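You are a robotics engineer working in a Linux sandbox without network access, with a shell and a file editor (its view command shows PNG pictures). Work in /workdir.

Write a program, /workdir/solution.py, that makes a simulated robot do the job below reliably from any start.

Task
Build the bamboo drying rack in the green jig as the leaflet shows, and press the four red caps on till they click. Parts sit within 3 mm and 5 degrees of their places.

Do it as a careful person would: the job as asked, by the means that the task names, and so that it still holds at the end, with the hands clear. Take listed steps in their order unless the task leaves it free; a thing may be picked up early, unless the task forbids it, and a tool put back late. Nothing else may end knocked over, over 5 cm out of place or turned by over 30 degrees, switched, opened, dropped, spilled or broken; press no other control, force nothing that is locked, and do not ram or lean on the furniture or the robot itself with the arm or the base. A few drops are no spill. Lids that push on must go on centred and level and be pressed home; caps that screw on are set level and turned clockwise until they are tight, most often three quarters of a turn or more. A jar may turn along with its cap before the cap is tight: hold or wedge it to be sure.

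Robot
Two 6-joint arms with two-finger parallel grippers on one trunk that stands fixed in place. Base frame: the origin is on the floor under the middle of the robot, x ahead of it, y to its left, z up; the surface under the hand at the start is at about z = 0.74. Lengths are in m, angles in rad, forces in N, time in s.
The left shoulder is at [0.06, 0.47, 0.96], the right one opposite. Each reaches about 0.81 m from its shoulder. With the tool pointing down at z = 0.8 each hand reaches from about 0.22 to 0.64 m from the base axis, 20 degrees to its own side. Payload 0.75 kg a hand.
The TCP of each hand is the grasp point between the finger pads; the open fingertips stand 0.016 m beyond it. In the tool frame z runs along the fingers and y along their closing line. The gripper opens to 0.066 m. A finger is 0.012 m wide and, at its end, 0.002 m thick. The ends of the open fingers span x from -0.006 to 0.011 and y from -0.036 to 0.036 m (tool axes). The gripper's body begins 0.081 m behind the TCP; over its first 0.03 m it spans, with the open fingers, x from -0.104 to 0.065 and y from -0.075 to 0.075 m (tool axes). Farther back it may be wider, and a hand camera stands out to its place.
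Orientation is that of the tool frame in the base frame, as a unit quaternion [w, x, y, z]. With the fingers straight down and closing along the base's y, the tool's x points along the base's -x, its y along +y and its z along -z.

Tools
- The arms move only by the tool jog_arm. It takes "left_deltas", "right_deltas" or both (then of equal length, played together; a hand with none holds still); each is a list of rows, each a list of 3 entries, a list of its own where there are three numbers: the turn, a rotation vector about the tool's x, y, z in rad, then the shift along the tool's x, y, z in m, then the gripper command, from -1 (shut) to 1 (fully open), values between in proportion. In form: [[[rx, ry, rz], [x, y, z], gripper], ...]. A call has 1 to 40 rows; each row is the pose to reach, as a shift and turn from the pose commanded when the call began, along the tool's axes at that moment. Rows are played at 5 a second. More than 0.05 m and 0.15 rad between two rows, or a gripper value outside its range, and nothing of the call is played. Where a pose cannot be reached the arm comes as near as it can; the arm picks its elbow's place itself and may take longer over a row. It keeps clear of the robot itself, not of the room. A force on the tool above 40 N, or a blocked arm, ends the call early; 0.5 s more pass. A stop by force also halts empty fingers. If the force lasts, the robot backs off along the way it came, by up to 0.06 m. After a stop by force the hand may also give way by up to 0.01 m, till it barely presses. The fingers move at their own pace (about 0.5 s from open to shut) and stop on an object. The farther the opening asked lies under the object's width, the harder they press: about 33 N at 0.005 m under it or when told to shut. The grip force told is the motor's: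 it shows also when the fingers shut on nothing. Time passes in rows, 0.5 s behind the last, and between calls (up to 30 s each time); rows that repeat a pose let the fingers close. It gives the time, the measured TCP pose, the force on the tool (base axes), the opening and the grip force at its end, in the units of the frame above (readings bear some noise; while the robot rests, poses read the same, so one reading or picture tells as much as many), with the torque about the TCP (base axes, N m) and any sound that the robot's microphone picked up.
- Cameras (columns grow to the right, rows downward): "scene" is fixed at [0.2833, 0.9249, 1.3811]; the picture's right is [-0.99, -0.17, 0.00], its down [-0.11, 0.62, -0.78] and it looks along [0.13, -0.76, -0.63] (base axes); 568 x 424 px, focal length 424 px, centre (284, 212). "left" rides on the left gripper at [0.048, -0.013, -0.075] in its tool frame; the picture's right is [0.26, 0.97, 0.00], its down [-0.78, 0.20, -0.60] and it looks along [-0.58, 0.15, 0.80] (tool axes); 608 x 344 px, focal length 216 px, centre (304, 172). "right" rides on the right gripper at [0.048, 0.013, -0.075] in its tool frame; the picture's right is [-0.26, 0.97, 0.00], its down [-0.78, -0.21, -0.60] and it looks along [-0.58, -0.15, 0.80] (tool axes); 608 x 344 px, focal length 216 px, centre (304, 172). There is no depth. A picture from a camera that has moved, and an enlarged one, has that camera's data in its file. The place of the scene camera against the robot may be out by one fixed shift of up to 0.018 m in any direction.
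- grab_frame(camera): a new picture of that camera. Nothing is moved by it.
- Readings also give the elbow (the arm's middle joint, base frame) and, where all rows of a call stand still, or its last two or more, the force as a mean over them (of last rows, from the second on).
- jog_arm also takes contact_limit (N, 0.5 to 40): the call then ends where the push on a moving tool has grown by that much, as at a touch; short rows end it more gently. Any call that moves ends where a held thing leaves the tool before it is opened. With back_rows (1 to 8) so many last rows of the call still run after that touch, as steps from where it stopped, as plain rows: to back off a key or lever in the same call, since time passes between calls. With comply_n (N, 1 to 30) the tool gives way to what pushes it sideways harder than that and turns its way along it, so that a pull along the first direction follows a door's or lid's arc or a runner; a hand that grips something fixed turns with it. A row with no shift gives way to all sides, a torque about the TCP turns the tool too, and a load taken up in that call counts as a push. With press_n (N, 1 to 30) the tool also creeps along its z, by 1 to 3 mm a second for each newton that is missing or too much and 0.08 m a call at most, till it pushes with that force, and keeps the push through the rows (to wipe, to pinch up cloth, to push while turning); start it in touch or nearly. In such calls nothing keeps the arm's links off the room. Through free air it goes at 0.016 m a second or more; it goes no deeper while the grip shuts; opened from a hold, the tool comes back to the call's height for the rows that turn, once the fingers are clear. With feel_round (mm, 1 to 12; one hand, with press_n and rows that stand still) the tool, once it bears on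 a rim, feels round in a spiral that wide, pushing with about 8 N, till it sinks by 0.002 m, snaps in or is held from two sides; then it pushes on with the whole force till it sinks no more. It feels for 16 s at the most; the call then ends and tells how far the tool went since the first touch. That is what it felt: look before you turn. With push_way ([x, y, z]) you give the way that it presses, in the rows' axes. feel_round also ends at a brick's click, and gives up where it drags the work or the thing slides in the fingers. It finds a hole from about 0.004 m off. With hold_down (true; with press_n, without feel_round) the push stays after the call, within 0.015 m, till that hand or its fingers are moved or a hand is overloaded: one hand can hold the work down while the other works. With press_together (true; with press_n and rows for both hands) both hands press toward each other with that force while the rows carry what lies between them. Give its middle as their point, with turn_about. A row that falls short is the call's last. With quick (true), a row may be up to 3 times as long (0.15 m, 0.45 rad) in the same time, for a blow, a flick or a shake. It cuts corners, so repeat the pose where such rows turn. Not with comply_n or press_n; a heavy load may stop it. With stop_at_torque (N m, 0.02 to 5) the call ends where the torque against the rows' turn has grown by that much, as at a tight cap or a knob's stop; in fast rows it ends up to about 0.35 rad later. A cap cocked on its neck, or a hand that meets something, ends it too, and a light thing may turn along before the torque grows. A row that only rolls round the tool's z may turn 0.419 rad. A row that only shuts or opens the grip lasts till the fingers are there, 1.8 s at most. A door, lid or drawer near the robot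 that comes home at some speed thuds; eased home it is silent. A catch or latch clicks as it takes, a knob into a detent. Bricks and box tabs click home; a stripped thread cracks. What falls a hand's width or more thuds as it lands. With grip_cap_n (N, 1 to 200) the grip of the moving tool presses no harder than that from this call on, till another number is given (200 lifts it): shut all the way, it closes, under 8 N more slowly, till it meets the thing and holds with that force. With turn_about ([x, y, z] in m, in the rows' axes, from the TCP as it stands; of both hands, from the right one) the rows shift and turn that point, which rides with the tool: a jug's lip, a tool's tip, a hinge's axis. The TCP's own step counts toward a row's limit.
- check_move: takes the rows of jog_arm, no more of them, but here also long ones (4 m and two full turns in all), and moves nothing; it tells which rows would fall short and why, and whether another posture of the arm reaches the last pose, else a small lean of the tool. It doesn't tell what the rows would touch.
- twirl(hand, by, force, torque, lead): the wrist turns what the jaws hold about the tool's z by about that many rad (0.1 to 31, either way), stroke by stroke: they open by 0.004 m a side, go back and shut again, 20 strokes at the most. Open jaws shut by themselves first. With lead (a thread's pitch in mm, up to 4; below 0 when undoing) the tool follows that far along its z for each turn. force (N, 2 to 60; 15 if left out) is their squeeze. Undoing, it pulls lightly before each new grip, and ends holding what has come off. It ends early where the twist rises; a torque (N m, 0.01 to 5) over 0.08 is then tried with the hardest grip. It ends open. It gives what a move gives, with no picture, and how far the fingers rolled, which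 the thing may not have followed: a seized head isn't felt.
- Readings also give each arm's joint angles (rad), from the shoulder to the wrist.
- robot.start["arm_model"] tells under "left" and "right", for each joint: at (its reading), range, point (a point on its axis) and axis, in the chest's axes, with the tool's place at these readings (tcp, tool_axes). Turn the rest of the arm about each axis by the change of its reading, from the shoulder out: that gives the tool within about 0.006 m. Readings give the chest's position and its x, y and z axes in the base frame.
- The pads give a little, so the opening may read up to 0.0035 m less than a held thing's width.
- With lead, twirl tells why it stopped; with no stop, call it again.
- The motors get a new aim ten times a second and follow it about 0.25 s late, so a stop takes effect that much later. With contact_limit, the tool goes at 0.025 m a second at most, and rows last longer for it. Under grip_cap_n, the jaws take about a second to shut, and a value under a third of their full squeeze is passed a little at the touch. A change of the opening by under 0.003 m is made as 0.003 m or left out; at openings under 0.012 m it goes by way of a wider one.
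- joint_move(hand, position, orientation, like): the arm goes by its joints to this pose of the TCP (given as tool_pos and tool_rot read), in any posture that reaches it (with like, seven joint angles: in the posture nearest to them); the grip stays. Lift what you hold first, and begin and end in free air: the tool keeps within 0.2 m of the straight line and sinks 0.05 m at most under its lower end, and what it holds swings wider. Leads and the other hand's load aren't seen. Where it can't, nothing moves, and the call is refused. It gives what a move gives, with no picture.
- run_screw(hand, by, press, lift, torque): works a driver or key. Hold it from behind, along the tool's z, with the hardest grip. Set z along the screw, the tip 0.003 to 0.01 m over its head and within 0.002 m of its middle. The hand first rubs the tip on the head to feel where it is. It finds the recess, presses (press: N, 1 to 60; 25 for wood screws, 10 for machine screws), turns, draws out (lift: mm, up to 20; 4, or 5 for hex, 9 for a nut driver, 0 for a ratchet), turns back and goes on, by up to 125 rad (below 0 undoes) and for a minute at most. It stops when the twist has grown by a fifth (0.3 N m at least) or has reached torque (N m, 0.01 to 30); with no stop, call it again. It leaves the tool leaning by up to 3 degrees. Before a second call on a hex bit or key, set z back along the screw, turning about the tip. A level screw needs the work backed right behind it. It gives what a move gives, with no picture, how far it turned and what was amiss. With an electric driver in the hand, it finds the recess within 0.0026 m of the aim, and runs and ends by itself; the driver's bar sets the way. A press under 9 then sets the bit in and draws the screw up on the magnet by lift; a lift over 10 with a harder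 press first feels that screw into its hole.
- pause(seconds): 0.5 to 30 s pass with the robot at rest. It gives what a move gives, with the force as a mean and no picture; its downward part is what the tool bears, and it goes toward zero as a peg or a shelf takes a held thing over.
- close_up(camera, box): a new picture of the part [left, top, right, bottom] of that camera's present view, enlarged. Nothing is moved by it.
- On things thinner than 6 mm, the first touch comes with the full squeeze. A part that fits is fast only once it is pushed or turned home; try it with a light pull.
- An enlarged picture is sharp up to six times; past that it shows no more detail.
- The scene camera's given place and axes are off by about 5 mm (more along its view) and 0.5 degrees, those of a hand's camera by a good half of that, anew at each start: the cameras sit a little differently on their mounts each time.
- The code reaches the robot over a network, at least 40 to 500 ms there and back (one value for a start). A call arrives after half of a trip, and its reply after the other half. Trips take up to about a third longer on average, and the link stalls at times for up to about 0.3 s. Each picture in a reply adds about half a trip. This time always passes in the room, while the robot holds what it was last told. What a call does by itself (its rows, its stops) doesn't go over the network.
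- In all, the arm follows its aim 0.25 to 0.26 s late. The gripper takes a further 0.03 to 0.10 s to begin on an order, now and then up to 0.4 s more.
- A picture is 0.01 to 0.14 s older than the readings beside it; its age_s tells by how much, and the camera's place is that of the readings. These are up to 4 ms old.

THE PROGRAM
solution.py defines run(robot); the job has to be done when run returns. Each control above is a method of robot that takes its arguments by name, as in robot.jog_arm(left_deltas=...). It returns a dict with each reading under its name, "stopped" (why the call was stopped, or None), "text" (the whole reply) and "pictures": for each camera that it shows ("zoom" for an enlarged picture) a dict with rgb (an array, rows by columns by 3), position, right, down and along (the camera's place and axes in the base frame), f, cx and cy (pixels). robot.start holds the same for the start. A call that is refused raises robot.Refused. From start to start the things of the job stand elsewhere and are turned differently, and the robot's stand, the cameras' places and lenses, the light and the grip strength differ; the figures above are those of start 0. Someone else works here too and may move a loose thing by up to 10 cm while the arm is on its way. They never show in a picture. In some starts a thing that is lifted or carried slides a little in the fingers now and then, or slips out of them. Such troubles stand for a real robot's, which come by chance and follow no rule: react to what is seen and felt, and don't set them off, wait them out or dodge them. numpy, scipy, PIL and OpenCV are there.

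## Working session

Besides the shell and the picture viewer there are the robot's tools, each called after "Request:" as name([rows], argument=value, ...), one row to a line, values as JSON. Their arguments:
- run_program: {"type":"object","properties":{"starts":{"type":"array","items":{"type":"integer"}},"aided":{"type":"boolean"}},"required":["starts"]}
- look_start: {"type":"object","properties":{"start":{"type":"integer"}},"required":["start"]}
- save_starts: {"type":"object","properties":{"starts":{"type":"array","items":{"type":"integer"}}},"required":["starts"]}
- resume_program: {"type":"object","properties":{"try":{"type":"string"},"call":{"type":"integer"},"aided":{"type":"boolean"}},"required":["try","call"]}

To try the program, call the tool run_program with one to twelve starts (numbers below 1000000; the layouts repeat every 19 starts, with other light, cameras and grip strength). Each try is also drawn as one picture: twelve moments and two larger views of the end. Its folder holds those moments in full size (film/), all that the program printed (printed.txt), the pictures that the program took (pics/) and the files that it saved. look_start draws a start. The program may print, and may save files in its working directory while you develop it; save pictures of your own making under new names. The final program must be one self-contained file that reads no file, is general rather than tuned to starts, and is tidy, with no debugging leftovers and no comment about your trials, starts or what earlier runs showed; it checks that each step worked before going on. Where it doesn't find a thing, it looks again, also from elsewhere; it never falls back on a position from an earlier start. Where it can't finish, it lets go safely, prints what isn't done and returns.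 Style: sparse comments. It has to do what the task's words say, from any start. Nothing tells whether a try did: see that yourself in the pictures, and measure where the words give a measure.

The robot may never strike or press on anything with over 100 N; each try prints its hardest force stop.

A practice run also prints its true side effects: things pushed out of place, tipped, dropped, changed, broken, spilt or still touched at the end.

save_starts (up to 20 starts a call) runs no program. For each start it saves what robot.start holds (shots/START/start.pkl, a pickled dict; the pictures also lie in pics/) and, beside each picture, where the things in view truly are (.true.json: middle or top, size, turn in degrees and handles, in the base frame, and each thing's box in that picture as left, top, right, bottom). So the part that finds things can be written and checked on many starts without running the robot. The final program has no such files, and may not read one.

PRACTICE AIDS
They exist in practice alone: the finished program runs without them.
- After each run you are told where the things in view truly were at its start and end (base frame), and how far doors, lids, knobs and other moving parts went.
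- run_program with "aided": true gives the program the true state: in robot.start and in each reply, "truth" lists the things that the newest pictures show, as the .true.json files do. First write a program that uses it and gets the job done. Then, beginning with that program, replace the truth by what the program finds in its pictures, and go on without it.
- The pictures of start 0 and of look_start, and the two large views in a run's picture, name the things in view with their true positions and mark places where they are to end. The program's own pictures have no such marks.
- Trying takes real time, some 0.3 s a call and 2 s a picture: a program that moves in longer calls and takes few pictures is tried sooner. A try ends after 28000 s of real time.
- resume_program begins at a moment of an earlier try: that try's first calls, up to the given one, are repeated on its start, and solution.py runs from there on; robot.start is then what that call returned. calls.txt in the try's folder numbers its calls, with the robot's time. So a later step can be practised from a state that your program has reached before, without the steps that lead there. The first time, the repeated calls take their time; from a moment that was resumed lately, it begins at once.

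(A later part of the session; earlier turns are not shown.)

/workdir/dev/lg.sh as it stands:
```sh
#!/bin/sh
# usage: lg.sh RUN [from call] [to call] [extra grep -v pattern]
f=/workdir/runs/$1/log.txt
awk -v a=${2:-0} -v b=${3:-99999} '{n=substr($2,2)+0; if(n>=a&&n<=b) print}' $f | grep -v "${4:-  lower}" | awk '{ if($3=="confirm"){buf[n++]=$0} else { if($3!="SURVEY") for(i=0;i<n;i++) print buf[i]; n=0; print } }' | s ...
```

```bash
cd /workdir; grep -E "^ *[0-9.]+ #1399 OFF" runs/026_start0/log.txt | cut -c1-900; dev/lg.sh 026_start0 1365 1400 | cut -c1-220; dev/lg.sh 026_start4 1076 1140;  python dev/show.py 026_start2 87 91
```

```text
2009.3 #1399 OFF right [-8.3 -6.1 -9.6] mm [ 0.3 -0.3 -0.3] deg q [1.18, 0.56, 1.87, -0.15, 0.29, 0.23] rows 1 ["right hand out of reach, approached as far as the arm can: row 1 (row 1: the arm would meet the robot's body; short by 0.003 m and 0.0 rad)", "right joints allow a turn about the tool's z of: [0.524, 0.0]"]
#1366 confirm cap fit 980 [440.9 282.4 793.7] yaw -0.7 roll -0.0 pitch 0.0 share 0.90 shown 1.00 colour 0.69
#1366 VERIFY cap True [0.9 0.4 0.1] yaw -0.0 roll -0.0 pitch 0.0
#1371 confirm cap fit 982 [590. -103.4 737.8] yaw -0.0 roll 0.0 pitch 0.0 share 0.99 shown 1.00 colour 0.91
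#1375 WAY relay cap [590. -103.4 737.8] yaw -0.0 roll 0.0 pitch 0.0 right cost 1.9 lean 25 at [-3. -3. 22.] open 0.044 -> [263.6 -19.5 739.3] yaw 15.0 roll 0.0 pitch 0.0
#1377 pregrasp fit 983 [-0.2 1.5 0. ] mm [-0.3 -0. -0. ] deg share 0.97 shown 0.00 colour 0.97
#1388 picked cap gap 17.0
#1392 in_hand fit 984 [1.6 0.3 0.3] mm [-0. 0.1 0. ] deg share 0.88 n 14
#1399 OFF right [-8.3 -6.1 -9.6] mm [0.3 -0.3 -0.3] deg q [1.18, 0.56, 1.87, -0.15, 0.29, 0.23] rows 1 ["right hand out of reach, approached as far as the arm can: row 1 
#1399 PRINT Trouble: a pose is out of reach.
#1083 confirm cap fit 562 [336.8 187.8 795. ] yaw 59.8 roll -0.0 pitch -0.0 share 0.75 shown 1.00 colour 0.83
#1083 VERIFY cap True [1.3 0.7 0.6] yaw 60.0 roll 0.0 pitch 0.0
#1090 confirm slat fit 571 [411.9 394.1 777.3] yaw -0.5 roll -0.0 pitch -0.0 share 0.95 shown 0.75 colour 0.85
#1090 VERIFY slat True [0.2 0.1 0. ] yaw -0.4 roll 0.0 pitch 0.0
#1090 confirm slat fit 577 [411.1 310.1 778. ] yaw -0.3 roll 0.2 pitch 0.0 share 0.96 shown 0.70 colour 0.92
#1090 VERIFY slat True [-0.2 -0.1 0.2] yaw -0.2 roll -0.0 pitch 0.0
#1090 confirm slat fit 579 [411.3 225.7 777.4] yaw -0.0 roll -0.2 pitch -0.1 share 0.93 shown 0.70 colour 0.95
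#1090 VERIFY slat True [0.1 -0.6 0.1] yaw 0.1 roll 0.0 pitch -0.0
#1090 confirm slat fit 582 [410.8 268.1 777.9] yaw -0.4 roll -0.0 pitch -0.1 share 0.97 shown 0.75 colour 0.92
#1090 VERIFY slat True [-0.3 -0.1 0.2] yaw -0.2 roll -0.0 pitch -0.0
#1090 confirm slat fit 585 [410.9 352.3 777.5] yaw -0.3 roll -0.1 pitch 0.0 share 0.95 shown 0.75 colour 0.84
#1090 VERIFY slat True [-0.6 0.3 -0. ] yaw -0.1 roll -0.0 pitch 0.0
#1090 confirm cap fit 588 [487.1 431.5 793.7] yaw 59.8 roll -0.0 pitch -0.0 share 0.97 shown 1.00 colour 0.97
#1090 VERIFY cap True [0.5 -0.1 0.2] yaw 60.0 roll -0.0 pitch -0.0
#1090 confirm cap fit 590 [336.5 431.8 794. ] yaw 59.8 roll 0.0 pitch 0.0 share 0.83 shown 1.00 colour 0.83
#1090 VERIFY cap True [-0.3 -0.4 0.3] yaw 60.0 roll -0.0 pitch 0.0
#1090 confirm cap fit 592 [335.1 187.4 793.9] yaw 59.8 roll 0.0 pitch -0.0 share 0.92 shown 1.00 colour 0.29
#1090 confirm cap fit 593 [335.1 187.4 794.1] yaw 59.8 roll 0.0 pitch -0.0 share 0.94 shown 1.00 colour 0.29
#1090 confirm cap fit 594 [485.8 186.6 793.8] yaw 29.8 roll 0.0 pitch 0.0 share 0.97 shown 1.00 colour 0.91
#1090 VERIFY cap True [0.2 -1.3 0.2] yaw 30.0 roll 0.0 pitch 0.0
#1100 press [0.4 0.4 1.2] lag 7.1 F [-0.2 -0.2 12.9] gap 0.0 
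#1101 press [0.5 0.3 1.2] lag 10.5 F [-3.3 2.6 16.6] gap 0.0 
#1102 press [0.6 0.4 1.1] lag 13.5 F [-1. 1.1 18.6] gap 0.0 
#1103 press [0.6 0.6 1. ] lag 17.5 F [1. -0.2 25.1] gap 0.0 
#1104 press [0.6 0.7 1. ] lag 21.4 F [-0.6 0.1 29.8] gap 0.0 
#1105 OFF left [-17.4 3.5 -26.7] mm [-0.7 -4.7 -0.3] deg q [0.81, 0.37, 1.9, -0.07, 0.89, -0.02] rows 5 
#1105 press [0.6 0.7 0.9] lag 25.2 F [-0.6 -0.9 35.6] gap 0.0 
#1106 press [0.7 0.3 1.3] lag 0.4 F [-4.6 4.7 3.3] gap 0.0 
#1112 confirm cap fit 598 [335.5 188. 793.4] yaw 59.8 roll -0.0 pitch -0.0 share 0.75 shown 1.00 colour 0.54
#1112 VERIFY cap True [-0.2 -0.3 0.2] yaw 60.0 roll -0.0 pitch 0.0
#1118 confirm slat fit 607 [411.6 393.9 777.7] yaw -0.5 roll 0.1 pitch -0.0 share 0.95 shown 0.75 colour 0.84
#1118 VERIFY slat True [0. -0. 0.1] yaw -0.4 roll 0.0 pitch 0.0
#1118 confirm slat fit 610 [411.4 310.4 777.1] yaw -0.3 roll -0.3 pitch 0.0 share 0.95 shown 0.70 colour 0.93
#1118 VERIFY slat True [0.1 -0.2 0.2] yaw -0.2 roll -0.0 pitch 0.0
#1118 confirm slat fit 614 [411.7 225.1 777.3] yaw -0.1 roll -4.1 pitch -0.4 share 0.97 shown 0.70 colour 0.96
#1118 VERIFY slat True [0.5 -0.7 0.1] yaw 0.1 roll -0.0 pitch -0.0
#1118 confirm slat fit 616 [411.1 268.1 778. ] yaw -0.3 roll -0.0 pitch -0.0 share 0.98 shown 0.75 colour 0.96
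#1118 VERIFY slat True [-0. -0.1 0.2] yaw -0.2 roll -0.0 pitch -0.0
#1118 confirm slat fit 619 [410.8 352.3 777.3] yaw -0.3 roll -0.2 pitch -0.0 share 0.96 shown 0.75 colour 0.84
#1118 VERIFY slat True [-0.6 0.3 -0. ] yaw -0.1 roll -0.0 pitch 0.0
#1118 confirm cap fit 622 [487.1 431.5 793.7] yaw 59.8 roll -0.0 pitch 0.0 share 0.96 shown 1.00 colour 0.97
#1118 VERIFY cap True [0.5 -0.1 0.2] yaw 60.0 roll -0.0 pitch -0.0
#1118 confirm cap fit 624 [336.5 431.8 794. ] yaw 59.8 roll -0.0 pitch 0.0 share 0.83 shown 1.00 colour 0.84
#1118 VERIFY cap True [-0.3 -0.4 0.3] yaw 60.0 roll -0.0 pitch 0.0
#1118 confirm cap fit 626 [335.6 187.2 794.2] yaw 59.8 roll -0.0 pitch -0.0 share 0.94 shown 1.00 colour 0.27
#1118 confirm cap fit 627 [335.7 187.2 794.2] yaw 59.8 roll -0.0 pitch -0.0 share 0.94 shown 1.00 colour 0.27
#1118 confirm cap fit 628 [486.3 186.5 793.8] yaw 29.8 roll 0.0 pitch 0.0 share 0.96 shown 1.00 colour 0.89
#1118 VERIFY cap True [0.6 -1.3 0.2] yaw 30.0 roll 0.0 pitch 0.0
#1128 press [0.3 0.5 1.3] lag 7.2 F [-1.7 3.1 9.9] gap 0.0 
#1129 press [0.4 0.5 1.2] lag 10.4 F [-4.4 5.2 17.3] gap 0.0 
#1130 press [0.5 0.5 1.2] lag 13.7 F [-1.8 1.4 21.1] gap 0.0 
#1131 press [0.6 0.6 1.1] lag 17.4 F [-0.5 -0.2 27. ] gap 0.0 
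#1132 press [0.7 0.6 1. ] lag 21.3 F [0.1 -0.9 34.3] gap 0.0 
#1133 OFF left [-17.3 3.6 -26.7] mm [-0.7 -4.6 -0.3] deg q [0.81, 0.37, 1.9, -0.07, 0.89, -0.02] rows 5 
#1133 press [0.7 0.8 1. ] lag 25.2 F [-1.7 0.9 34.9] gap 0.0 
#1134 press [0.7 0.4 1.3] lag 0.4 F [-3.7 2.2 2.7] gap 0.0 
#1140 confirm cap fit 632 [336.2 188. 793.5] yaw 59.8 roll -0.0 pitch -0.0 share 0.70 shown 1.00 colour 0.54
#1140 VERIFY cap True [0.4 -0.4 0.2] yaw 60.0 roll 0.0 pitch -0.0
```

View /workdir/pics/a.png

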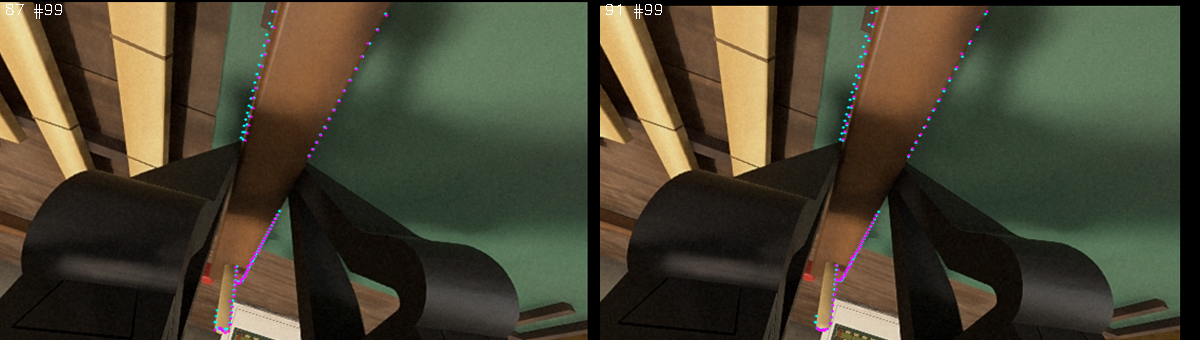

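```bash
cd /workdir; cat dev/cmp.py; python dev/cmp.py 026_start0 0.36 0.165 | grep -i slat | head -40;  python dev/cmp.py 026_start3 0.41 0.115 | grep -i slat | head -40
```

```text
import pickle,sys,numpy as np
np.set_printoptions(precision=1,suppress=True,linewidth=200,sign='+')
d=pickle.load(open('/workdir/runs/%s/dbg.pkl'%sys.argv[1],'rb'))
J=np.array([float(sys.argv[2]),float(sys.argv[3]),.752])
for n,what,k,c,h,ts in d['cmp']:
    if not ts: continue
    t=min(ts,key=lambda t:np.linalg.norm(t[0]-J-c))
    print('#%d'%n,what,k,d['views'][n]['hand'][0],'est',c*1e3,'err',(c-(t[0]-J))*1e3)
if len(sys.argv)>4:
    last={}
    for n,ts in d['truths'].items():
        for name,c,*_ in ts:
            if name=='bamboo slat' and abs(c[2]-.782)<.0015:
                k=round((c[1]-J[1])/.042); v=(round((c[0]-J[0])*1e3),round((c[1]-J[1])*1e3-42*k))
                if last.get(k)!=v: print('#%d'%n,k,v,end='; '); last[k]=v
#759 sight slat l est [ -0.6 +81.9 +60.2] err [+0.4 +0.9 +0.2]
#773 sight slat l est [ -1.3 +85.8 +30.6] err [-0.3 -0.2 +0.6]
#790 verify slat l est [ +0.6 +84.4 +29.8] err [-0.4 -0.6 -0.2]
#811 sight slat l est [ -1.6 +40.6 +59.3] err [+3.4 +0.6 -1.7]
#827 sight slat l est [ -5.  +43.6 +29.5] err [+3.  -0.4 -1.5]
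#840 verify slat l est [ -2.9 +43.3 +29.9] err [+0.1 -0.7 -0.1]
#844 verify slat l est [ -2.9 +43.4 +29.9] err [+0.1 -0.6 -0.1]
#858 sight slat l est [ -2.3 +41.8 +30.6] err [-0.3 -0.2 +0.6]
#872 verify slat l est [ +0.5 +42.8 +29.8] err [-0.5 -0.2 -0.2]
#934 sight slat l est [ -2.9  -1.2 +59.3] err [-0.9 -0.2 +0.3]
#949 sight slat l est [ -3.8  -0.  +30.3] err [-0.8 -1.  +0.3]
#963 verify slat l est [ +1.6  +0.9 +29.7] err [-0.4 -0.1 -0.3]
#1020 sight slat l est [ -3.1 -42.9 +59. ] err [-0.1 -0.9 -0. ]
#1037 sight slat l est [ -1.5 -41.3 +30.5] err [-0.5 -1.3 -0.5]
#1048 verify slat l est [ +0.8 -41.9 +29.9] err [-0.2 -0.9 -0.1]
#1072 sight slat r est [ +1.1 -81.4 +62.1] err [-0.9 -0.4 +0.1]
#1089 sight slat r est [ -2.3 -83.  +29.9] err [-0.3 +0.  -0.1]
#1122 verify slat r est [ +0.3 -83.1 +29.9] err [-0.7 -1.1 -0.1]
#1129 verify slat l est [ +1.4 -40.9 +30.3] err [-0.6 +0.1 +0.3]
#1129 verify slat l est [ +2.2  +2.1 +30.1] err [+0.2 +0.1 +0.1]
#1129 verify slat l est [ +1.  -83.1 +30.2] err [-0.  -1.1 +0.2]
#1129 verify slat l est [ +1.  +44.2 +30.1] err [-0.  +0.2 +0.1]
#1129 verify slat l est [ +1.  +85.9 +30.1] err [-0.  -0.1 +0.1]
#1133 verify slat l est [ +2.2  +1.8 +30.1] err [+0.2 -0.2 +0.1]
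#1147 sight slat l est [ +1.8  +1.9 +31.9] err [-0.2 +0.9 +0.9]
#1161 verify slat l est [ +0.9  +1.4 +30.1] err [-0.1 +1.4 +0.1]
#1167 verify slat l est [ +1.4 -41.8 +29.9] err [+0.4 +0.2 -0.1]
#1167 verify slat l est [ +0.9  +0.2 +30.2] err [-0.1 +0.2 +0.2]
#1167 verify slat l est [ +0.8 -84.3 +30.2] err [-0.2 -0.3 +0.2]
#1167 verify slat l est [ +1.  +42.3 +30.1] err [+0.  +0.3 +0.1]
#1167 verify slat l est [ +1.  +84.6 +30.1] err [-0.  +0.6 +0.1]
#1171 verify slat l est [ +1.6 -42.1 +30.1] err [+0.6 -0.1 +0.1]
#1177 verify slat l est [ +1.4 -42.1 +30.3] err [+0.4 -0.1 +0.3]
#1177 verify slat l est [ +0.9  +0.1 +30.3] err [-0.1 +0.1 +0.3]
#1177 verify slat l est [ +0.8 -84.3 +30.2] err [-0.2 -0.3 +0.2]
#1177 verify slat l est [ +0.9 +42.1 +30.1] err [-0.1 +0.1 +0.1]
#1177 verify slat l est [ +1.  +84.6 +30.1] err [-0.  +0.6 +0.1]
#1204 verify slat l est [ +1.4 -42.  +30.2] err [+0.4 +0.  +0.2]
#1204 verify slat l est [ +0.8  +0.2 +30.2] err [-0.2 +0.2 +0.2]
#1204 verify slat l est [ +0.8 -84.4 +30.2] err [-0.2 -0.4 +0.2]
#389 sight slat l est [ +2.9 +77.9 +62.9] err [-1.1 -1.1 +0.9]
#402 sight slat l est [ -2.9 +85.1 +31.1] err [+0.1 -0.9 +1.1]
#417 verify slat l est [ +0.4 +82.9 +29.9] err [-0.6 -1.1 -0.1]
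#478 sight slat l est [ +0.6 +37.1 +64.5] err [-0.4 -1.9 +0.5]
#492 sight slat l est [ +3.5 +41.8 +30.8] err [+0.5 -2.2 -0.2]
#507 verify slat l est [ +1.5 +40.9 +29.9] err [+0.5 -2.1 -0.1]
#566 sight slat l est [ +3.6  -6.4 +62.5] err [+0.6 -2.4 +0.5]
#580 sight slat l est [ -1.6  -0.  +30.9] err [+0.4 -2.  -0.1]
#600 verify slat l est [ +0.3  -0.3 +30. ] err [+0.3 -2.3 +0. ]
#624 sight slat r est [ +0.  -42.3 +61.4] err [+2.  -2.3 -0.6]
#636 sight slat r est [ -2.8 -42.5 +34.4] err [+1.2 -1.5 -0.6]
#654 verify slat r est [ -1.5 -42.7 +29.9] err [+0.5 -1.7 -0.1]
#659 verify slat l est [ -1.5 -42.6 +30.1] err [+0.5 -1.6 +0.1]
#675 sight slat l est [ -1.3 -43.2 +30.5] err [-0.3 -0.2 +0.5]
#687 verify slat l est [ +3.7 -42.7 +29.7] err [-0.3 +0.3 -0.3]
#691 verify slat l est [ +3.8 -42.8 +29.9] err [-0.2 +0.2 -0.1]
#705 sight slat l est [ +4.7 -43.4 +30.3] err [-0.3 -0.4 +0.3]
#718 verify slat l est [ +1.5 -42.4 +30.2] err [+0.5 +0.6 +0.2]
#742 sight slat r est [ -0.2 -82.7 +60.7] err [-1.2 +0.3 +0.7]
#755 sight slat r est [ +1.  -85.2 +32.2] err [+0.  -0.2 +1.2]
#781 verify slat r est [ +3.1 -84.4 +29.9] err [+1.1 -0.4 -0.1]
#786 verify slat l est [ +2.9 -84.2 +30. ] err [+0.9 -0.2 -0. ]
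#799 sight slat l est [ +2.5 -84.7 +30.6] err [+0.5 -1.7 -0.4]
#814 verify slat l est [ +0.9 -85.1 +29.9] err [+0.9 -1.1 -0.1]
#820 verify slat l est [ +0.8 -41.8 +30.2] err [-0.2 -0.8 +0.2]
#820 verify slat l est [ -0.1  +0.3 +30.2] err [-0.1 -0.7 +0.2]
#820 verify slat l est [ +0.1 +84.9 +30. ] err [+0.1 -0.1 -0. ]
#820 verify slat l est [ +1.3 +43.1 +30. ] err [+0.3 +0.1 +0. ]
#820 verify slat l est [ +0.3 -84.3 +30.1] err [+0.3 -0.3 +0.1]
#1208 verify slat l est [ +0.7 -42.  +30.1] err [-0.3 -0.  +0.1]
#1208 verify slat l est [ -0.1  +0.1 +30.2] err [-0.1 +0.1 +0.2]
#1208 verify slat l est [ -0.3 +84.5 +30. ] err [-0.3 +0.5 -0. ]
#1208 verify slat l est [ +0.9 +42.7 +30. ] err [-0.1 +0.7 +0. ]
#1208 verify slat l est [ +0.3 -84.1 +30. ] err [+0.3 -0.1 -0. ]
```

```bash
cd /workdir; dev/lg.sh 026_start0 800 900 XXX | cut -c1-130
```

```text
#800 lower [-0. -0.4 -9.4] [-0.28, -0.04, 0.09] lag -0.7 free 2.9 F [-4.3 11.4 3.2]
#801 lower [-0.3 0.7 -5. ] [0.09, -0.02, 0.12] lag -1.2 free 3.2 F [0.2 -2.6 1.6]
#802 lower [-0.2 1.9 -4.1] [0.6, 0.05, 0.07] lag 0.7 free 3.2 F [0.7 -3.7 1.7]
#803 lower [-0.3 1.7 -3.7] [0.51, 0.07, 0.13] lag 1.9 free 3.2 F [-1.5 4.7 1. ]
#804 lower [-0.1 -0.9 -0.4] [-0.12, -0.02, -0.03] lag 0.1 free 3.2 F [-4.1 11.4 2.5]
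#805 picked slat gap 22.7
#809 in_hand fit 603 [1.5 -0.4 0.5] mm [-0.6 -0.4 -0.5] deg share 0.60 n 43
#809 LOOSE 10 fit 605 [4.3 -0.2 -0.8] mm [-0.5 -1.2 -0.6] deg share 0.68 n 50
#811 in_hand fit 608 [-0.5 -0.2 0.2] mm [-0.2 0.2 -0.7] deg share 0.72 n 53
#811 anchor [1.1 0.2 0.4] mm [-0.1 -0.1 0.1] deg
#811 lower [1.6 2.6 -29.8] [0.13, 0.12, 0.23] lag 3.7 free 3.9 F [0.2 -1.1 2.5]
#812 lower [1.1 1.9 -23.9] [0.14, 0.09, 0.22] lag 3.9 free 3.9 F [0.3 -1.7 3. ]
#813 lower [1.4 -0.4 -18.2] [-0.36, -0.24, -0.24] lag 3.4 free 3.9 F [0.3 -0.6 2.4]
#814 lower [0.4 1.3 -15.2] [0.22, 0.03, -0.32] lag 3.7 free 3.9 F [-0.5 -1.4 2.4]
#815 lower [-0.8 0.4 -13.6] [-0.03, -0.01, 0.18] lag 4.4 free 3.9 F [0.3 -1.4 1.5]
#816 lower [-0.7 0.2 -12.1] [-0.09, -0.11, 0.28] lag 4.6 free 3.9 F [-0.3 -1.4 3. ]
#817 lower [-0.6 0.1 -12. ] [-0.11, -0.13, 0.28] lag 4.5 free 3.9 F [0.2 -1.8 2.7]
#818 lower [-1.3 -0.9 -10.5] [0.06, 0.21, -0.46] lag 4.6 free 3.9 F [-0.4 -2.5 3.6]
#819 lower [0.3 -1.9 -9. ] [0.13, 0.02, -0.34] lag 3.1 free 3.9 F [1.4 -3.1 1.5]
#820 lower [0.4 -2. -8.9] [0.12, 0.01, -0.34] lag 3.0 free 3.9 F [0. -0.1 2.9]
#822 PECK slat stirred left -4.7
#823 in_hand fit 614 [-0.9 -0.2 1. ] mm [0.2 -0.8 -0.5] deg share 0.96 n 85
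#823 PECK slat high end left -4.1
#824 lower [5.8 -0.4 -3. ] [0.05, 0.25, 0.18] lag 4.0 free 4.0 F [0.8 -1. 3.1]
#825 lower [5.8 -1.6 0.1] [-0.23, -0.02, 0.34] lag 2.4 free 4.0 F [-2.2 2.2 3.5]
#825 PECK slat in left -0.1
#827 in_hand fit 616 [-0.7 -0.1 0.9] mm [0.3 -1. -0.5] deg share 0.92 n 86
#827 anchor [1.1 1.1 0.6] mm [-0.2 -0.1 -0. ] deg
#828 lower [4.9 -0.6 -0. ] [0.0, 0.0, 0.0] lag 2.1 free 1.0 F [-2. 1.8 2.2]
#829 lower [3.9 -0.5 0.7] [0.0, 0.0, 0.0] lag 1.4 free 1.0 F [-3. 2.5 2. ]
#830 lower [0.7 -0.4 0.4] [0.0, 0.0, 0.0] lag 1.6 free 1.0 F [-3.4 3.3 2.2]
#831 lower [0.6 -0.2 0.4] [0.0, 0.0, 0.0] lag 1.6 free 1.0 F [-2.8 3.5 1.6]
#832 lower [0. -0.5 0.5] [0.0, 0.0, 0.0] lag 1.6 free 1.0 F [-3.4 2.8 1.4]
#832 seated slat [0.1 0.5 -0.3] yaw -0.2 roll 0.5 pitch 0.3 lag 1.6
#840 confirm slat fit 624 [361.2 204.6 776.4] yaw -0.6 roll -0.4 pitch 0.0 share 0.93 shown 1.00 colour 0.95
#840 VERIFY slat False [-2.9 1.3 -0.1] yaw -0.0 roll 0.0 pitch 0.0
#844 confirm slat fit 629 [361.4 204.6 776.7] yaw -0.7 roll -0.6 pitch -0.0 share 0.88 shown 1.00 colour 0.96
#844 VERIFY slat False [-2.9 1.4 -0.1] yaw -0.0 roll -0.0 pitch 0.0
#844 WAY direct slat [361.3 204.3 777.1] yaw -0.7 roll -0.0 pitch 0.0 left cost 0.0 lean 0 at [0. 0. 17.] open 0.038 -> [364.5 203
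#846 pregrasp fit 634 [0.6 1.1 0.7] mm [0.2 0. -0.1] deg share 0.98 shown 0.00 colour 0.95
#846 lower [-1. 0.1 -38.3] [0.24, 0.29, 0.03] lag 4.3 free 3.8 F [0.9 -1. 2. ]
#847 lower [-0.3 0. -32. ] [0.25, 0.28, 0.05] lag 4.0 free 3.8 F [0.8 -0.7 2.1]
#848 lower [-0.7 0.3 -26.3] [0.26, 0.28, 0.05] lag 4.3 free 3.8 F [1.4 -1.1 2.9]
#849 lower [-0.2 0.2 -19.9] [-0.05, -0.06, 0.07] lag 3.9 free 3.8 F [0.9 -0.9 2.3]
#850 lower [-0.3 0.2 -15. ] [-0.04, -0.05, 0.08] lag 5.0 free 3.8 F [0.8 -0.8 2.9]
#851 lower [0.6 -0.5 -10.2] [-0.01, -0.02, 0.08] lag 5.3 free 3.8 F [1.9 -0.6 3. ]
#852 lower [1. -0.3 -6.1] [-0.07, -0.12, 0.1] lag 4.6 free 3.8 F [0.1 0.9 2.6]
#853 lower [1.3 -0.4 -3.3] [-0.19, -0.23, 0.12] lag 3.8 free 3.8 F [-0.7 0.5 2.8]
#854 lower [1.7 -0.7 -1.3] [-0.32, -0.4, 0.11] lag 3.4 free 3.8 F [-1.3 1.1 2. ]
#855 lower [1.7 -0.2 1.1] [-0.23, -0.47, -0.05] lag 2.4 free 3.8 F [-3.7 2.3 2.1]
#856 picked slat gap 22.7
#858 in_hand fit 635 [1.3 -0.8 0.8] mm [0.5 -0.1 0.1] deg share 0.96 n 93
#858 anchor [0.8 0.2 0.2] mm [0. -0.1 0.1] deg
#859 lower [2. 1.2 -0.3] [0.0, 0.0, 0.0] lag 1.8 free 1.0 F [-0.7 1.6 4.4]
#860 lower [2. 1.4 -0.2] [0.0, 0.0, 0.0] lag 1.8 free 1.0 F [-2.9 2.9 3.3]
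#861 lower [1.8 1.5 -0.2] [0.0, 0.0, 0.0] lag 1.8 free 1.0 F [-2.8 1.8 4.2]
#862 lower [1.8 1.5 -0.2] [0.0, 0.0, 0.0] lag 1.8 free 1.0 F [-3.2 1.5 3.6]
#863 lower [0.4 0.5 -0.5] [0.0, 0.0, 0.0] lag 2.0 free 1.0 F [-4.6 3. 3.5]
#864 lower [-0. 0.4 -0.5] [0.0, 0.0, 0.0] lag 2.1 free 1.0 F [-5.3 2.3 3. ]
#872 confirm slat fit 641 [364.5 203.8 776.3] yaw -0.7 roll -4.0 pitch 0.1 share 0.94 shown 1.00 colour 0.94
#872 VERIFY slat True [0.5 0.9 -0.2] yaw -0.1 roll 0.0 pitch 0.0
#877 confirm slat fit 647 [358.1 -163. 750.7] yaw 2.5 roll -0.3 pitch -0.1 share 0.95 shown 1.00 colour 0.93
#877 WAY relay slat [358.1 -163. 750.7] yaw 2.5 roll -0.3 pitch -0.1 right cost 1.4 lean 5 at [-1. 0. 17.5] open 0.044 -> [373.7 -
#879 pregrasp fit 649 [0.6 -0. 0.8] mm [-0.5 0.3 -0.1] deg share 0.99 shown 0.00 colour 0.88
#879 lower [-4.1 -3.8 -38.5] [-0.34, 0.7, -0.26] lag 4.6 free 3.6 F [0.9 1.7 2.2]
#880 lower [-2.2 -1.7 -32.3] [-0.49, 0.42, -0.01] lag 4.3 free 3.6 F [1.4 2. 1.9]
#881 lower [-0.8 -0.5 -26.3] [-0.19, 0.12, -0.1] lag 4.3 free 3.6 F [0.7 1.2 2.6]
#882 lower [0.8 1.3 -20.1] [0.33, -0.37, 0.34] lag 4.1 free 3.6 F [-0.7 -0.6 2.8]
#883 lower [-1.2 -0.4 -14.7] [-0.07, 0.14, 0.32] lag 4.6 free 3.6 F [0.9 1. 3.2]
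#884 lower [-0.3 -0.3 -10.3] [-0.04, -0.21, -0.26] lag 5.2 free 3.6 F [0.8 0.8 2.8]
#885 lower [-0.3 0.6 -7. ] [0.12, -0.14, 0.32] lag 5.2 free 3.6 F [0.3 0. 2.5]
#886 lower [-0.9 -0. -5. ] [-0.09, 0.07, -0.03] lag 5.6 free 3.6 F [1. 1.7 2.1]
#887 lower [-0.7 0.3 -3.2] [-0.12, 0.1, -0.05] lag 5.4 free 3.6 F [0.8 1.5 2.3]
#888 lower [-0.1 0.2 -1.5] [-0.08, 0.04, -0.14] lag 5.3 free 3.6 F [0. 0.7 2.6]
#889 lower [0.1 0.1 -1. ] [-0.11, 0.04, -0.15] lag 6.2 free 3.6 F [0.6 1.7 2.4]
#890 lower [0.6 0.5 1.3] [-0.05, -0.06, -0.15] lag 5.2 free 3.6 F [0.7 0.5 3.5]
#891 picked slat gap 22.7
#895 in_hand fit 650 [1.5 0.6 1. ] mm [-0.4 0.2 -0.4] deg share 0.93 n 75
#896 lower [-4.9 -2. -36.1] [-0.33, 0.5, 0.36] lag 6.1 free 3.0 F [1.6 2. 2.9]
#897 lower [-3.3 -0.1 -30.2] [-0.36, 0.5, 0.12] lag 6.2 free 3.0 F [1.6 1.7 1.5]
#898 lower [-0.5 1.4 -22.6] [0.41, 0.01, -0.2] lag 4.6 free 3.0 F [-1.8 -3.4 1.8]
#899 lower [-0.1 0.6 -16.5] [0.26, -0.13, -0.2] lag 4.5 free 3.0 F [-2.6 -1.3 2.7]
#900 lower [-0.5 0.1 -12.5] [0.13, -0.1, -0.21] lag 5.0 free 3.0 F [-0.3 -1.1 2.1]
```

```bash
cd /workdir; ls runs; for r in runs/*start11; do echo == $r; grep -E "in_hand|LOOSE|picked|TEXT|PRINT" $r/log.txt | sed 's/^ *[0-9.]* //; s/  */ /g; s/\[ /[/g' | cut -c1-120 | awk '/picked|TEXT|PRINT|LOOSE/{print; next} {s=$0; sub(/.*share /,"",s); if (s+0<0.7) print}' | grep -v "picked\|TEXT None" | head -40; done
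```

```text
002_start0
003_start9
004_start0
005_start0
005_start2
006_start1
006_start9
007_start3
007_start5
008_start5
009_start5
010_start4
011_start0
011_start1
011_start10
011_start11
011_start12
011_start2
011_start3
011_start5
011_start6
011_start7
011_start8
011_start9
012_start11
013_start11
014_start11
015_start11
016_start1
016_start11
017_start1
017_start11
018_start1
018_start11
019_start1
019_start3
020_start0
020_start2
020_start3
020_start4
020_start6
021_start1
021_start3
022_start1
022_start3
023_start1
024_start0
024_start1
024_start3
025_start1
025_start3
025_start5
026_start0
026_start2
026_start3
026_start4
== runs/011_start11
== runs/012_start11
#82 PRINT Stopped: row 1 steps farther than a row can; nothing moved. Not done: foot, foot, rail, rail, slat, slat, slat
== runs/013_start11
#82 PRINT Stopped: row 1 steps farther than a row can; nothing moved. Not done: foot, foot, rail, rail, slat, slat, slat
== runs/014_start11
#123 PRINT a foot is not where it was expected
#179 PRINT a foot is not where it was expected
#219 in_hand fit 112 [0.3 -1.4 -1. ] mm [-1.3 -6.2 -0.7] deg share 0.62 n 60 sd [2.8 0.2 0.5 0.7 0.5 0.2]
#264 in_hand fit 120 [0.8 -0. 0.3] mm [1.3 -0.7 0.2] deg share 0.58 n 56 sd [2.4 0.3 0.8 0.6 0.6 0.2]
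#286 PRINT a foot is not where it was expected
#368 PRINT Stopped: no foot was found. Not done: foot, foot, rail, rail, slat, slat, slat, slat, slat, cover, cover, cap
== runs/015_start11
#121 PRINT a foot is not where it was expected
#168 TEXT stopped in row 4 (left hand): the force on the tool passed its limit at 40 N (the readings are from after the 
#168 PRINT the left arm stopped: stopped in row 4 (left hand): the force on the tool passed its limit at 40 N (the readi
#197 PRINT a foot is not where it was expected
#240 in_hand fit 127 [1.1 -0.3 -2. ] mm [1.3 -1.3 0.1] deg share 0.52 n 51 sd [2.3 0.3 0.5 0.8 0.4 0.2]
#242 in_hand fit 128 [0.2 -0.6 3. ] mm [-1. 1.8 -0.4] deg share 0.58 n 57 sd [0.3 0.3 0.4 0.6 0.2 0.1]
#320 PRINT Stopped: no foot was found. Not done: foot, rail, rail, slat, slat, slat, slat, slat, cover, cover, cap, cap,
== runs/016_start11
#133 PRINT a foot is not where it was expected
#203 PRINT a foot is not where it was expected
#239 PRINT the fingers did not get round a foot
#275 PRINT the fingers did not get round a foot
#311 PRINT the fingers did not get round a foot
#347 PRINT the fingers did not get round a foot
#384 PRINT the fingers did not get round a foot
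#420 PRINT the fingers did not get round a foot
#457 PRINT the fingers did not get round a foot
#493 PRINT the fingers did not get round a foot
#515 PRINT Stopped: a foot could not be seated. Not done: foot, foot, rail, rail, slat, slat, slat, slat, slat, cover, c
== runs/017_start11
#281 PRINT a rail is not where it was expected
#362 PRINT Stopped: no rail was found. Not done: rail, slat, slat, slat, slat, slat, cover, cover, cap, cap, cap, cap.
== runs/018_start11
#174 TEXT stopped in row 6 (left hand): the held thing left the tool; the commanded pose is now the measured one ["left 
#174 PRINT Trouble: the left arm stopped.
#271 in_hand fit 133 [-0.2 -0.2 -1.1] mm [0.1 2.3 0.2] deg share 0.69 n 70
#283 in_hand fit 140 [0.2 -0.5 1.1] mm [0.5 0.8 0.1] deg share 0.49 n 51
#832 TEXT stopped in row 5 (left hand): the held thing left the tool; the commanded pose is now the measured one ["left 
#832 PRINT Trouble: the left arm stopped.
#942 in_hand fit 362 [-2.1 0.3 -0.4] mm [-0.5 -0. -0.2] deg share 0.44 n 24
#951 PRINT Trouble: a cover did not go in.grep: runs/011_start11/log.txt: No such file or directory
```

```bash
cd /workdir; dev/lg.sh 026_start3 630 647 XXX | cut -c1-130;  dev/lg.sh 026_start3 672 687 XXX | cut -c1-130; dev/lg.sh 026_start3 750 781 XXX | cut -c1-130; python dev/cmp.py 026_start4 0.41 0.315 x | tail -1
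```

```text
#630 lower [-0.6 0.7 -7.1] [0.11, -0.09, 0.17] lag -1.9 free 2.7 F [2.4 5.9 0.2]
#632 PECK slat stirred left -9.6
#633 in_hand fit 315 [0.6 -1.3 0.5] mm [0.8 1.7 -0. ] deg share 0.93 n 82
#633 PECK slat high end left -8.7
#634 lower [4.6 1.7 1.2] [0.03, 0.57, 0.63] lag -0.6 free 2.7 F [-3.7 -10. 1.5]
#634 PECK slat in left -1.2
#636 in_hand fit 317 [-0.1 -0.6 -0.2] mm [0.3 1.5 -0.1] deg share 0.87 n 77
#636 LOOSE 1 fit 318 [1.1 -1.1 0.5] mm [1.3 1.3 -0.2] deg share 0.93 n 83
#636 anchor [-0.2 1.4 0.3] mm [0.1 -0.1 -0.1] deg
#637 lower [2.3 0.4 -3.6] [0.0, 0.0, 0.0] lag -1.1 free 1.0 F [-2.2 -5. 0.5]
#638 lower [0.4 0.1 -4.6] [0.0, 0.0, 0.0] lag -0.1 free 1.0 F [-6. -14.8 2.5]
#639 lower [-0.6 0.2 -4.4] [0.0, 0.0, 0.0] lag -0.3 free 1.0 F [-5.5 -14.8 1.5]
#640 lower [-1.5 -0.7 -7.7] [0.0, 0.0, 0.0] lag -10.3 free 1.0 F [2.4 4.2 -1. ]
#641 lower [-1. 0.2 -6.6] [0.0, 0.0, 0.0] lag -11.3 free 1.0 F [5.2 13. -2.7]
#642 lower [-0.9 0.4 -6.3] [0.0, 0.0, 0.0] lag -11.7 free 1.0 F [4.2 8.5 -3. ]
#643 lower [-0.8 0.5 -6.4] [0.0, 0.0, 0.0] lag -11.5 free 1.0 F [4.3 9.1 -1.5]
#644 lower [-0.5 0.4 -6.6] [0.0, 0.0, 0.0] lag -11.3 free 1.0 F [-0.1 0.8 -2.7]
#645 lower [-0.5 0.3 -6.8] [0.0, 0.0, 0.0] lag -11.1 free 1.0 F [0.9 0.2 -2.6]
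#646 lower [0.3 -0.5 -7. ] [0.0, 0.0, 0.0] lag -10.9 free 1.0 F [2.1 6.1 -2.8]
#646 seated slat [0.3 -0.4 7. ] yaw -1.4 roll -0.0 pitch -0.2 lag -10.9
#672 lower [0.3 0.1 0.5] [0.1, 0.14, 0.11] lag 6.6 free 3.1 F [0.7 -2.1 2.7]
#673 picked slat gap 23.0
#675 in_hand fit 335 [-0.2 0.7 0.5] mm [-0.1 -0.1 0.1] deg share 0.99 n 85
#675 anchor [0.4 -0.4 0.5] mm [0.2 0. 0. ] deg
#676 lower [1.8 0.5 -0.6] [0.0, 0.0, 0.0] lag 2.9 free 1.0 F [-3.6 4.8 1. ]
#677 lower [1.3 0.3 -0.4] [0.0, 0.0, 0.0] lag 2.6 free 1.0 F [-4.8 4.4 1.6]
#678 lower [1.1 0.2 -0.4] [0.0, 0.0, 0.0] lag 2.6 free 1.0 F [-5.5 3.6 2.1]
#679 lower [-0.4 0.3 -0.4] [0.0, 0.0, 0.0] lag 2.7 free 1.0 F [-6.5 8.1 1.9]
#687 confirm slat fit 340 [416.9 75.3 777.3] yaw 179.8 roll 0.6 pitch 0.1 share 0.93 shown 1.00 colour 0.98
#687 VERIFY slat False [3.7 -0.8 -0.3] yaw 179.6 roll 0.6 pitch 0.1
#750 in_hand fit 376 [1.7 1.3 0.6] mm [-0.5 2. -0. ] deg share 0.95 n 82
#750 PECK slat high end left -0.3
#751 PECK slat stirred left -8.5
#752 in_hand fit 378 [1.6 1.3 1.3] mm [-0.3 -1.4 -0.4] deg share 0.98 n 81
#752 PECK slat high end left -8.0
#753 lower [0.7 0.5 0.1] [1.19, -0.07, 0.57] lag 4.9 free 2.8 F [-6.1 -11.4 4.2]
#753 PECK slat in left -0.1
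#755 in_hand fit 380 [1.7 1.3 1.3] mm [-0.3 -1.6 -0.3] deg share 0.96 n 82
#755 anchor [0. -0.4 0.1] mm [-0. -0. -0.2] deg
#756 lower [-1.4 0.7 -1.7] [0.0, 0.0, 0.0] lag 0.7 free 1.0 F [-5.9 -11.5 2.4]
#757 lower [-1.4 0.6 -1.6] [0.0, 0.0, 0.0] lag 0.6 free 1.0 F [-4.5 -11.2 1.5]
#758 lower [-1.5 0.5 -1.5] [0.0, 0.0, 0.0] lag 0.5 free 1.0 F [-4.8 -12.3 1.2]
#759 lower [-1.9 -0. -1.3] [0.0, 0.0, 0.0] lag 0.3 free 1.0 F [-6.4 -12.3 1.5]
#760 lower [-1.9 0. -1.3] [0.0, 0.0, 0.0] lag 0.3 free 1.0 F [2.1 3.9 1.1]
#761 lower [-1.7 0.1 -1.1] [0.0, 0.0, 0.0] lag 0.1 free 1.0 F [1.7 3.7 1.4]
#762 lower [-1.3 0.3 -0.3] [0.0, 0.0, 0.0] lag -0.7 free 1.0 F [3.5 7.2 2.6]
#763 lower [-1.4 0.3 -0.3] [0.0, 0.0, 0.0] lag -0.7 free 1.0 F [4.7 7.5 3. ]
#764 lower [-1.2 0.2 -0.2] [0.0, 0.0, 0.0] lag -0.7 free 1.0 F [4.7 6.2 1.8]
#765 lower [-1.2 0.2 -0.3] [0.0, 0.0, 0.0] lag -0.7 free 1.0 F [3.2 4.4 1.1]
#766 lower [-1.1 0.2 -0.3] [0.0, 0.0, 0.0] lag -0.7 free 1.0 F [3.1 4.8 0.8]
#767 lower [-0.9 0.1 -0.3] [0.0, 0.0, 0.0] lag -0.7 free 1.0 F [-0.7 -4.1 1.1]
#769 lower [1. -0.5 -0.6] [0.0, 0.0, 0.0] lag -11.1 free 1.0 F [3.1 4.7 -3.2]
#770 lower [0.9 -0.5 -0.8] [0.0, 0.0, 0.0] lag -10.9 free 1.0 F [4.2 9.9 -2.7]
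#771 lower [0.7 -0.4 -1. ] [0.0, 0.0, 0.0] lag -10.7 free 1.0 F [3. 3.8 -2.5]
#772 lower [0.4 -0.3 -1.2] [0.0, 0.0, 0.0] lag -10.5 free 1.0 F [1.7 2.6 -1.7]
#773 lower [0.1 -0.3 -1.4] [0.0, 0.0, 0.0] lag -10.3 free 1.0 F [1.9 2.7 -1.8]
#773 seated slat [-0.1 0.2 1.4] yaw -0.8 roll -1.9 pitch 0.7 lag -10.3
#781 confirm slat fit 386 [416.6 33.6 777.2] yaw -0.7 roll 0.0 pitch 0.2 share 0.91 shown 1.00 colour 0.54
#781 VERIFY slat False [3.1 -0.4 -0.1] yaw -0.9 roll 0.0 pitch 0.0
#352 2 (-2, 0); #354 2 (-1, 0); #356 2 (0, 0); #360 2 (1, 0); #402 2 (1, 1); #402 1 (-2, 2); #407 1 (-2, 1); #408 1 (0, 1); #409 1 (1, 1); #411 1 (1, 0); #412 1 (1, 1); #450 0 (-2, 2); #451 0 (-1, 2); #453 0 (0, 2); #454 0 (2, 2); #456 0 (3, 1); #480 2 (1, 0); #480 1 (1, 0); #480 0 (3, 0); #483 0 (2, 1); #484 0 (1, 1); #488 2 (1, 1); #488 1 (1, 1); #524 0 (1, 2); #525 2 (1, 2); #528 -1 (-3, 2); #529 -1 (-1, 2); #531 2 (1, 1); #541 -1 (2, 2); #563 -1 (2, 1); #566 0 (1, 1); #566 -1 (3, 0); #568 -1 (1, 1); #571 0 (1, 2); #573 -1 (0, 2); #605 -7 (10, -16); #659 2 (1, 2); #660 1 (1, 2); #667 -2 (1, 1); #668 -2 (1, 2); #714 -1 (1, 2); #715 1 (1, 1); #715 -2 (1, 1); #716 2 (1, 1); #717 2 (1, 0); #717 1 (1, 0); #717 0 (1, 0); #717 -1 (1, 0); #717 -2 (1, 0); #727 1 (6, -1); #809 2 (0, 0); #809 1 (5, -1); #809 0 (0, 0); #809 -1 (0, 0); #855 1 (5, 0); #863 2 (1, 0); #863 1 (6, -1); #863 0 (1, 0); #863 -1 (1, 0); #864 1 (5, -1); #928 -1 (0, 0); #931 -1 (1, 0); #932 1 (3, -1); #932 -1 (0, 0); #932 -2 (1, -1); #933 1 (1, 0); #936 -2 (1, 0); #937 2 (0, 0); #937 1 (0, 0); #937 0 (0, 0); #1022 1 (-1, 0); #1022 -1 (-1, 0); #1022 -2 (0, 0); #1026 1 (0, 0); #1027 -1 (0, 0); #1027 -2 (1, 0); #1030 0 (1, 0); #1069 2 (0, -1); #1069 0 (0, 0); #1069 -2 (1, -1); #1071 -2 (0, -1); #1074 1 (-1, 0); #1075 2 (0, 0); #1075 1 (0,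 0); #1075 -2 (0, 0); #1100 -2 (0, -1); #1107 -2 (1, -1); #1130 2 (0, -1); #1133 2 (0, 0); #1134 2 (0, -1); #1135 2 (0, 0); #1155 2 (0, -1); #1157 2 (0, 0); #1160 2 (0, -1); #1161 2 (0, 0); #1163 0 (1, 0); #1164 2 (0, -1); #1186 2 (0, 0); #1188 2 (0, -1); #1189 2 (0, 0); #1190 0 (0, 0); #1192 0 (1, 0); 
```

```bash
cd /workdir; cat dev/slx.py; python dev/cmp.py 026_start3 0.41 0.115 x | tail -1 | tr ';' '\n' | awk '{n=substr($1,2)+0; if(n>620&&n<820) printf "%s;", $0}'; echo; grep -E "WAY direct cover" runs/026_start4/log.txt | cut -c1-200; dev/lg.sh 026_start4 705 728 XXX | cut -c1-130; sed -n '679,684p' runs/026_start3/calls.txt
```

```text
import pickle,sys,numpy as np,re
run=sys.argv[1]
d=pickle.load(open('/workdir/runs/%s/dbg.pkl'%run,'rb'))
J=np.array([float(sys.argv[2]),float(sys.argv[3]),.752])
ev=[]
for l in open('/workdir/runs/%s/log.txt'%run):
    p=l.split()
    if p[2] in('picked','seated','PECK'): ev.append((int(p[1][1:]),' '.join(p[2:5] if p[2]=='PECK' else p[2:4])))
last={}
for n,ts in d['truths'].items():
    for name,c,*_ in ts:
        if name=='bamboo slat' and abs(c[2]-.782)<.0015 and abs(c[0]-J[0])<.02:
            k=round((c[1]-J[1])/.042); v=(round((c[0]-J[0])*1e3),round((c[1]-J[1])*1e3-42*k))
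            if last.get(k)!=v: ev.append((n,'[S%d %d,%d]'%(k,*v))); last[k]=v
ev.sort(key=lambda e:e[0])
st=[i for i,e in enumerate(ev) if e[1].startswith('[')][0]
print('; '.join('%d %s'%e for e in ev[st:]))
 #632 2 (0, -1); #632 1 (1, -1); #632 0 (0, 0); #632 -1 (-6, -1); #634 -1 (-6, 0); #635 2 (0, 0); #635 1 (1, 0); #635 0 (0, 1); #648 -1 (-2, 1); #673 2 (0, -1); #673 1 (1, -1); #673 0 (0, -1); #673 -1 (-2, -1); #674 -1 (-1, -1); #677 -1 (0, -1); #678 -1 (0, 0); #679 -1 (1, -1); #680 1 (1, 0); #680 -1 (4, -1); #703 -1 (5, -1); #704 1 (1, -1); #707 -1 (4, 0); #708 1 (1, 0); #708 -1 (3, 0); #709 -1 (1, 0); #712 -1 (1, -1); #749 1 (1, -1); #751 -2 (0, -1); #753 -2 (1, -1); #758 -2 (2, -1); #760 -2 (2, 0); #761 -2 (2, -1); #764 -2 (1, -1); #765 1 (1, 0); #768 2 (0, 0); #768 0 (0, 0); #768 -1 (1, 0); #768 -2 (0, 0); #769 -2 (-1, 0); #771 -2 (0, 0); #775 -2 (2, 0); #797 2 (0, 2); #797 1 (1, 2); #797 0 (0, 2); #797 -1 (0, 2); #797 -2 (2, 1); #800 2 (0, 1); #800 0 (0, 1); #800 -1 (0, 1); #802 -2 (1, 2); #804 -2 (-1, 2); #805 -2 (-1, 1); #806 -2 (0, 1); #807 1 (1, 1); #807 -1 (1, 1); #807 -2 (0, 0);
1064.2 #685 WAY direct cover [472.1 639.3 753. ] yaw -0.2 roll 0.1 pitch -0.0 left cost 0.1 lean 0 at [-21.   0.  17.] open 0.044 -> [486.5 310.4 785. ] yaw -90.2 roll 0.0 pitch 0.0
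1151.0 #737 WAY direct cover [438.  689.1 753.1] yaw -0.2 roll 0.7 pitch -0.1 left cost 0.1 lean 0 at [-21.   0.  17.] open 0.044 -> [336.9 311.4 785. ] yaw -90.2 roll 0.0 pitch 0.0
#705 lower [-0.6 1.1 -31.2] [0.24, 0.13, 0.02] lag 5.4 free 3.5 F [0.3 -0.3 2. ]
#706 lower [1.1 0.4 -27.4] [0.11, 0.04, 0.09] lag 5.1 free 3.5 F [1.7 -0.2 2.7]
#707 lower [1. -0.9 -23.2] [0.06, -0.06, -0.04] lag 3.3 free 3.5 F [0.1 -0.5 2.2]
#708 lower [1. -0.9 -23. ] [0.06, -0.03, -0.04] lag 3.1 free 3.5 F [-0.4 0.3 1.8]
#709 lower [1.1 -1. -22.9] [0.05, -0.08, -0.04] lag 3.0 free 3.5 F [-3.7 0.3 0.7]
#710 lower [1.7 -1. -21.9] [-0.05, -0.33, -0.02] lag 1.9 free 3.5 F [-7. 2.3 0. ]
#711 lower [1.2 -0.9 -21.6] [-0.17, -0.57, 0.0] lag 1.7 free 3.5 F [-7.7 3.6 0.8]
#712 lower [0.9 -0.9 -20.8] [-0.47, -0.55, -0.04] lag 0.9 free 3.5 F [-6.3 2.6 1.2]
#714 PECK cover stirred left -0.1
#715 PECK cover stirred left -0.2
#716 PECK cover stirred left -1.2
#717 PECK cover stirred left -5.9
#718 in_hand fit 402 [-0.7 -0.7 -0.4] mm [0.3 0.7 -0.3] deg share 0.95 n 97
#718 PECK cover high end left -3.8
#719 lower [-0.9 1. -12.8] [-1.46, -0.95, 0.12] lag 2.8 free 3.5 F [-3. 1.7 1.5]
#720 lower [-0.5 1.2 -9.3] [-1.07, -0.39, -0.01] lag 3.1 free 3.5 F [2.2 -1.6 0.8]
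#721 lower [-0.6 0.7 -6. ] [-0.29, 0.02, 0.05] lag 2.4 free 3.5 F [2.3 -0.4 2.6]
#722 lower [-0.7 0.7 -5.5] [-0.21, 0.11, 0.02] lag 3.6 free 3.5 F [2.1 -1.7 1.5]
#723 lower [-0.4 -0.2 -4.3] [-0.21, 0.18, -0.02] lag 3.9 free 3.5 F [1.5 -1.3 2.1]
#724 lower [-0.7 -0.1 -3.4] [0.25, 0.32, 0.03] lag 4.4 free 3.5 F [0.7 -0.3 2.1]
#725 lower [1. -0.5 -1. ] [0.16, -0.21, -0.0] lag 3.6 free 3.5 F [-5.5 1.5 3.3]
#725 PECK cover in left 1.0
#725 seated cover [-0.5 -1. 1.1] yaw 0.0 roll -0.2 pitch 0.2 lag 3.6
679 958.5 s jog_arm
680 959.8 s jog_arm
681 961.2 s jog_arm
682 962.5 s jog_arm
683 964.0 s jog_arm
684 967.7 s jog_arm
```

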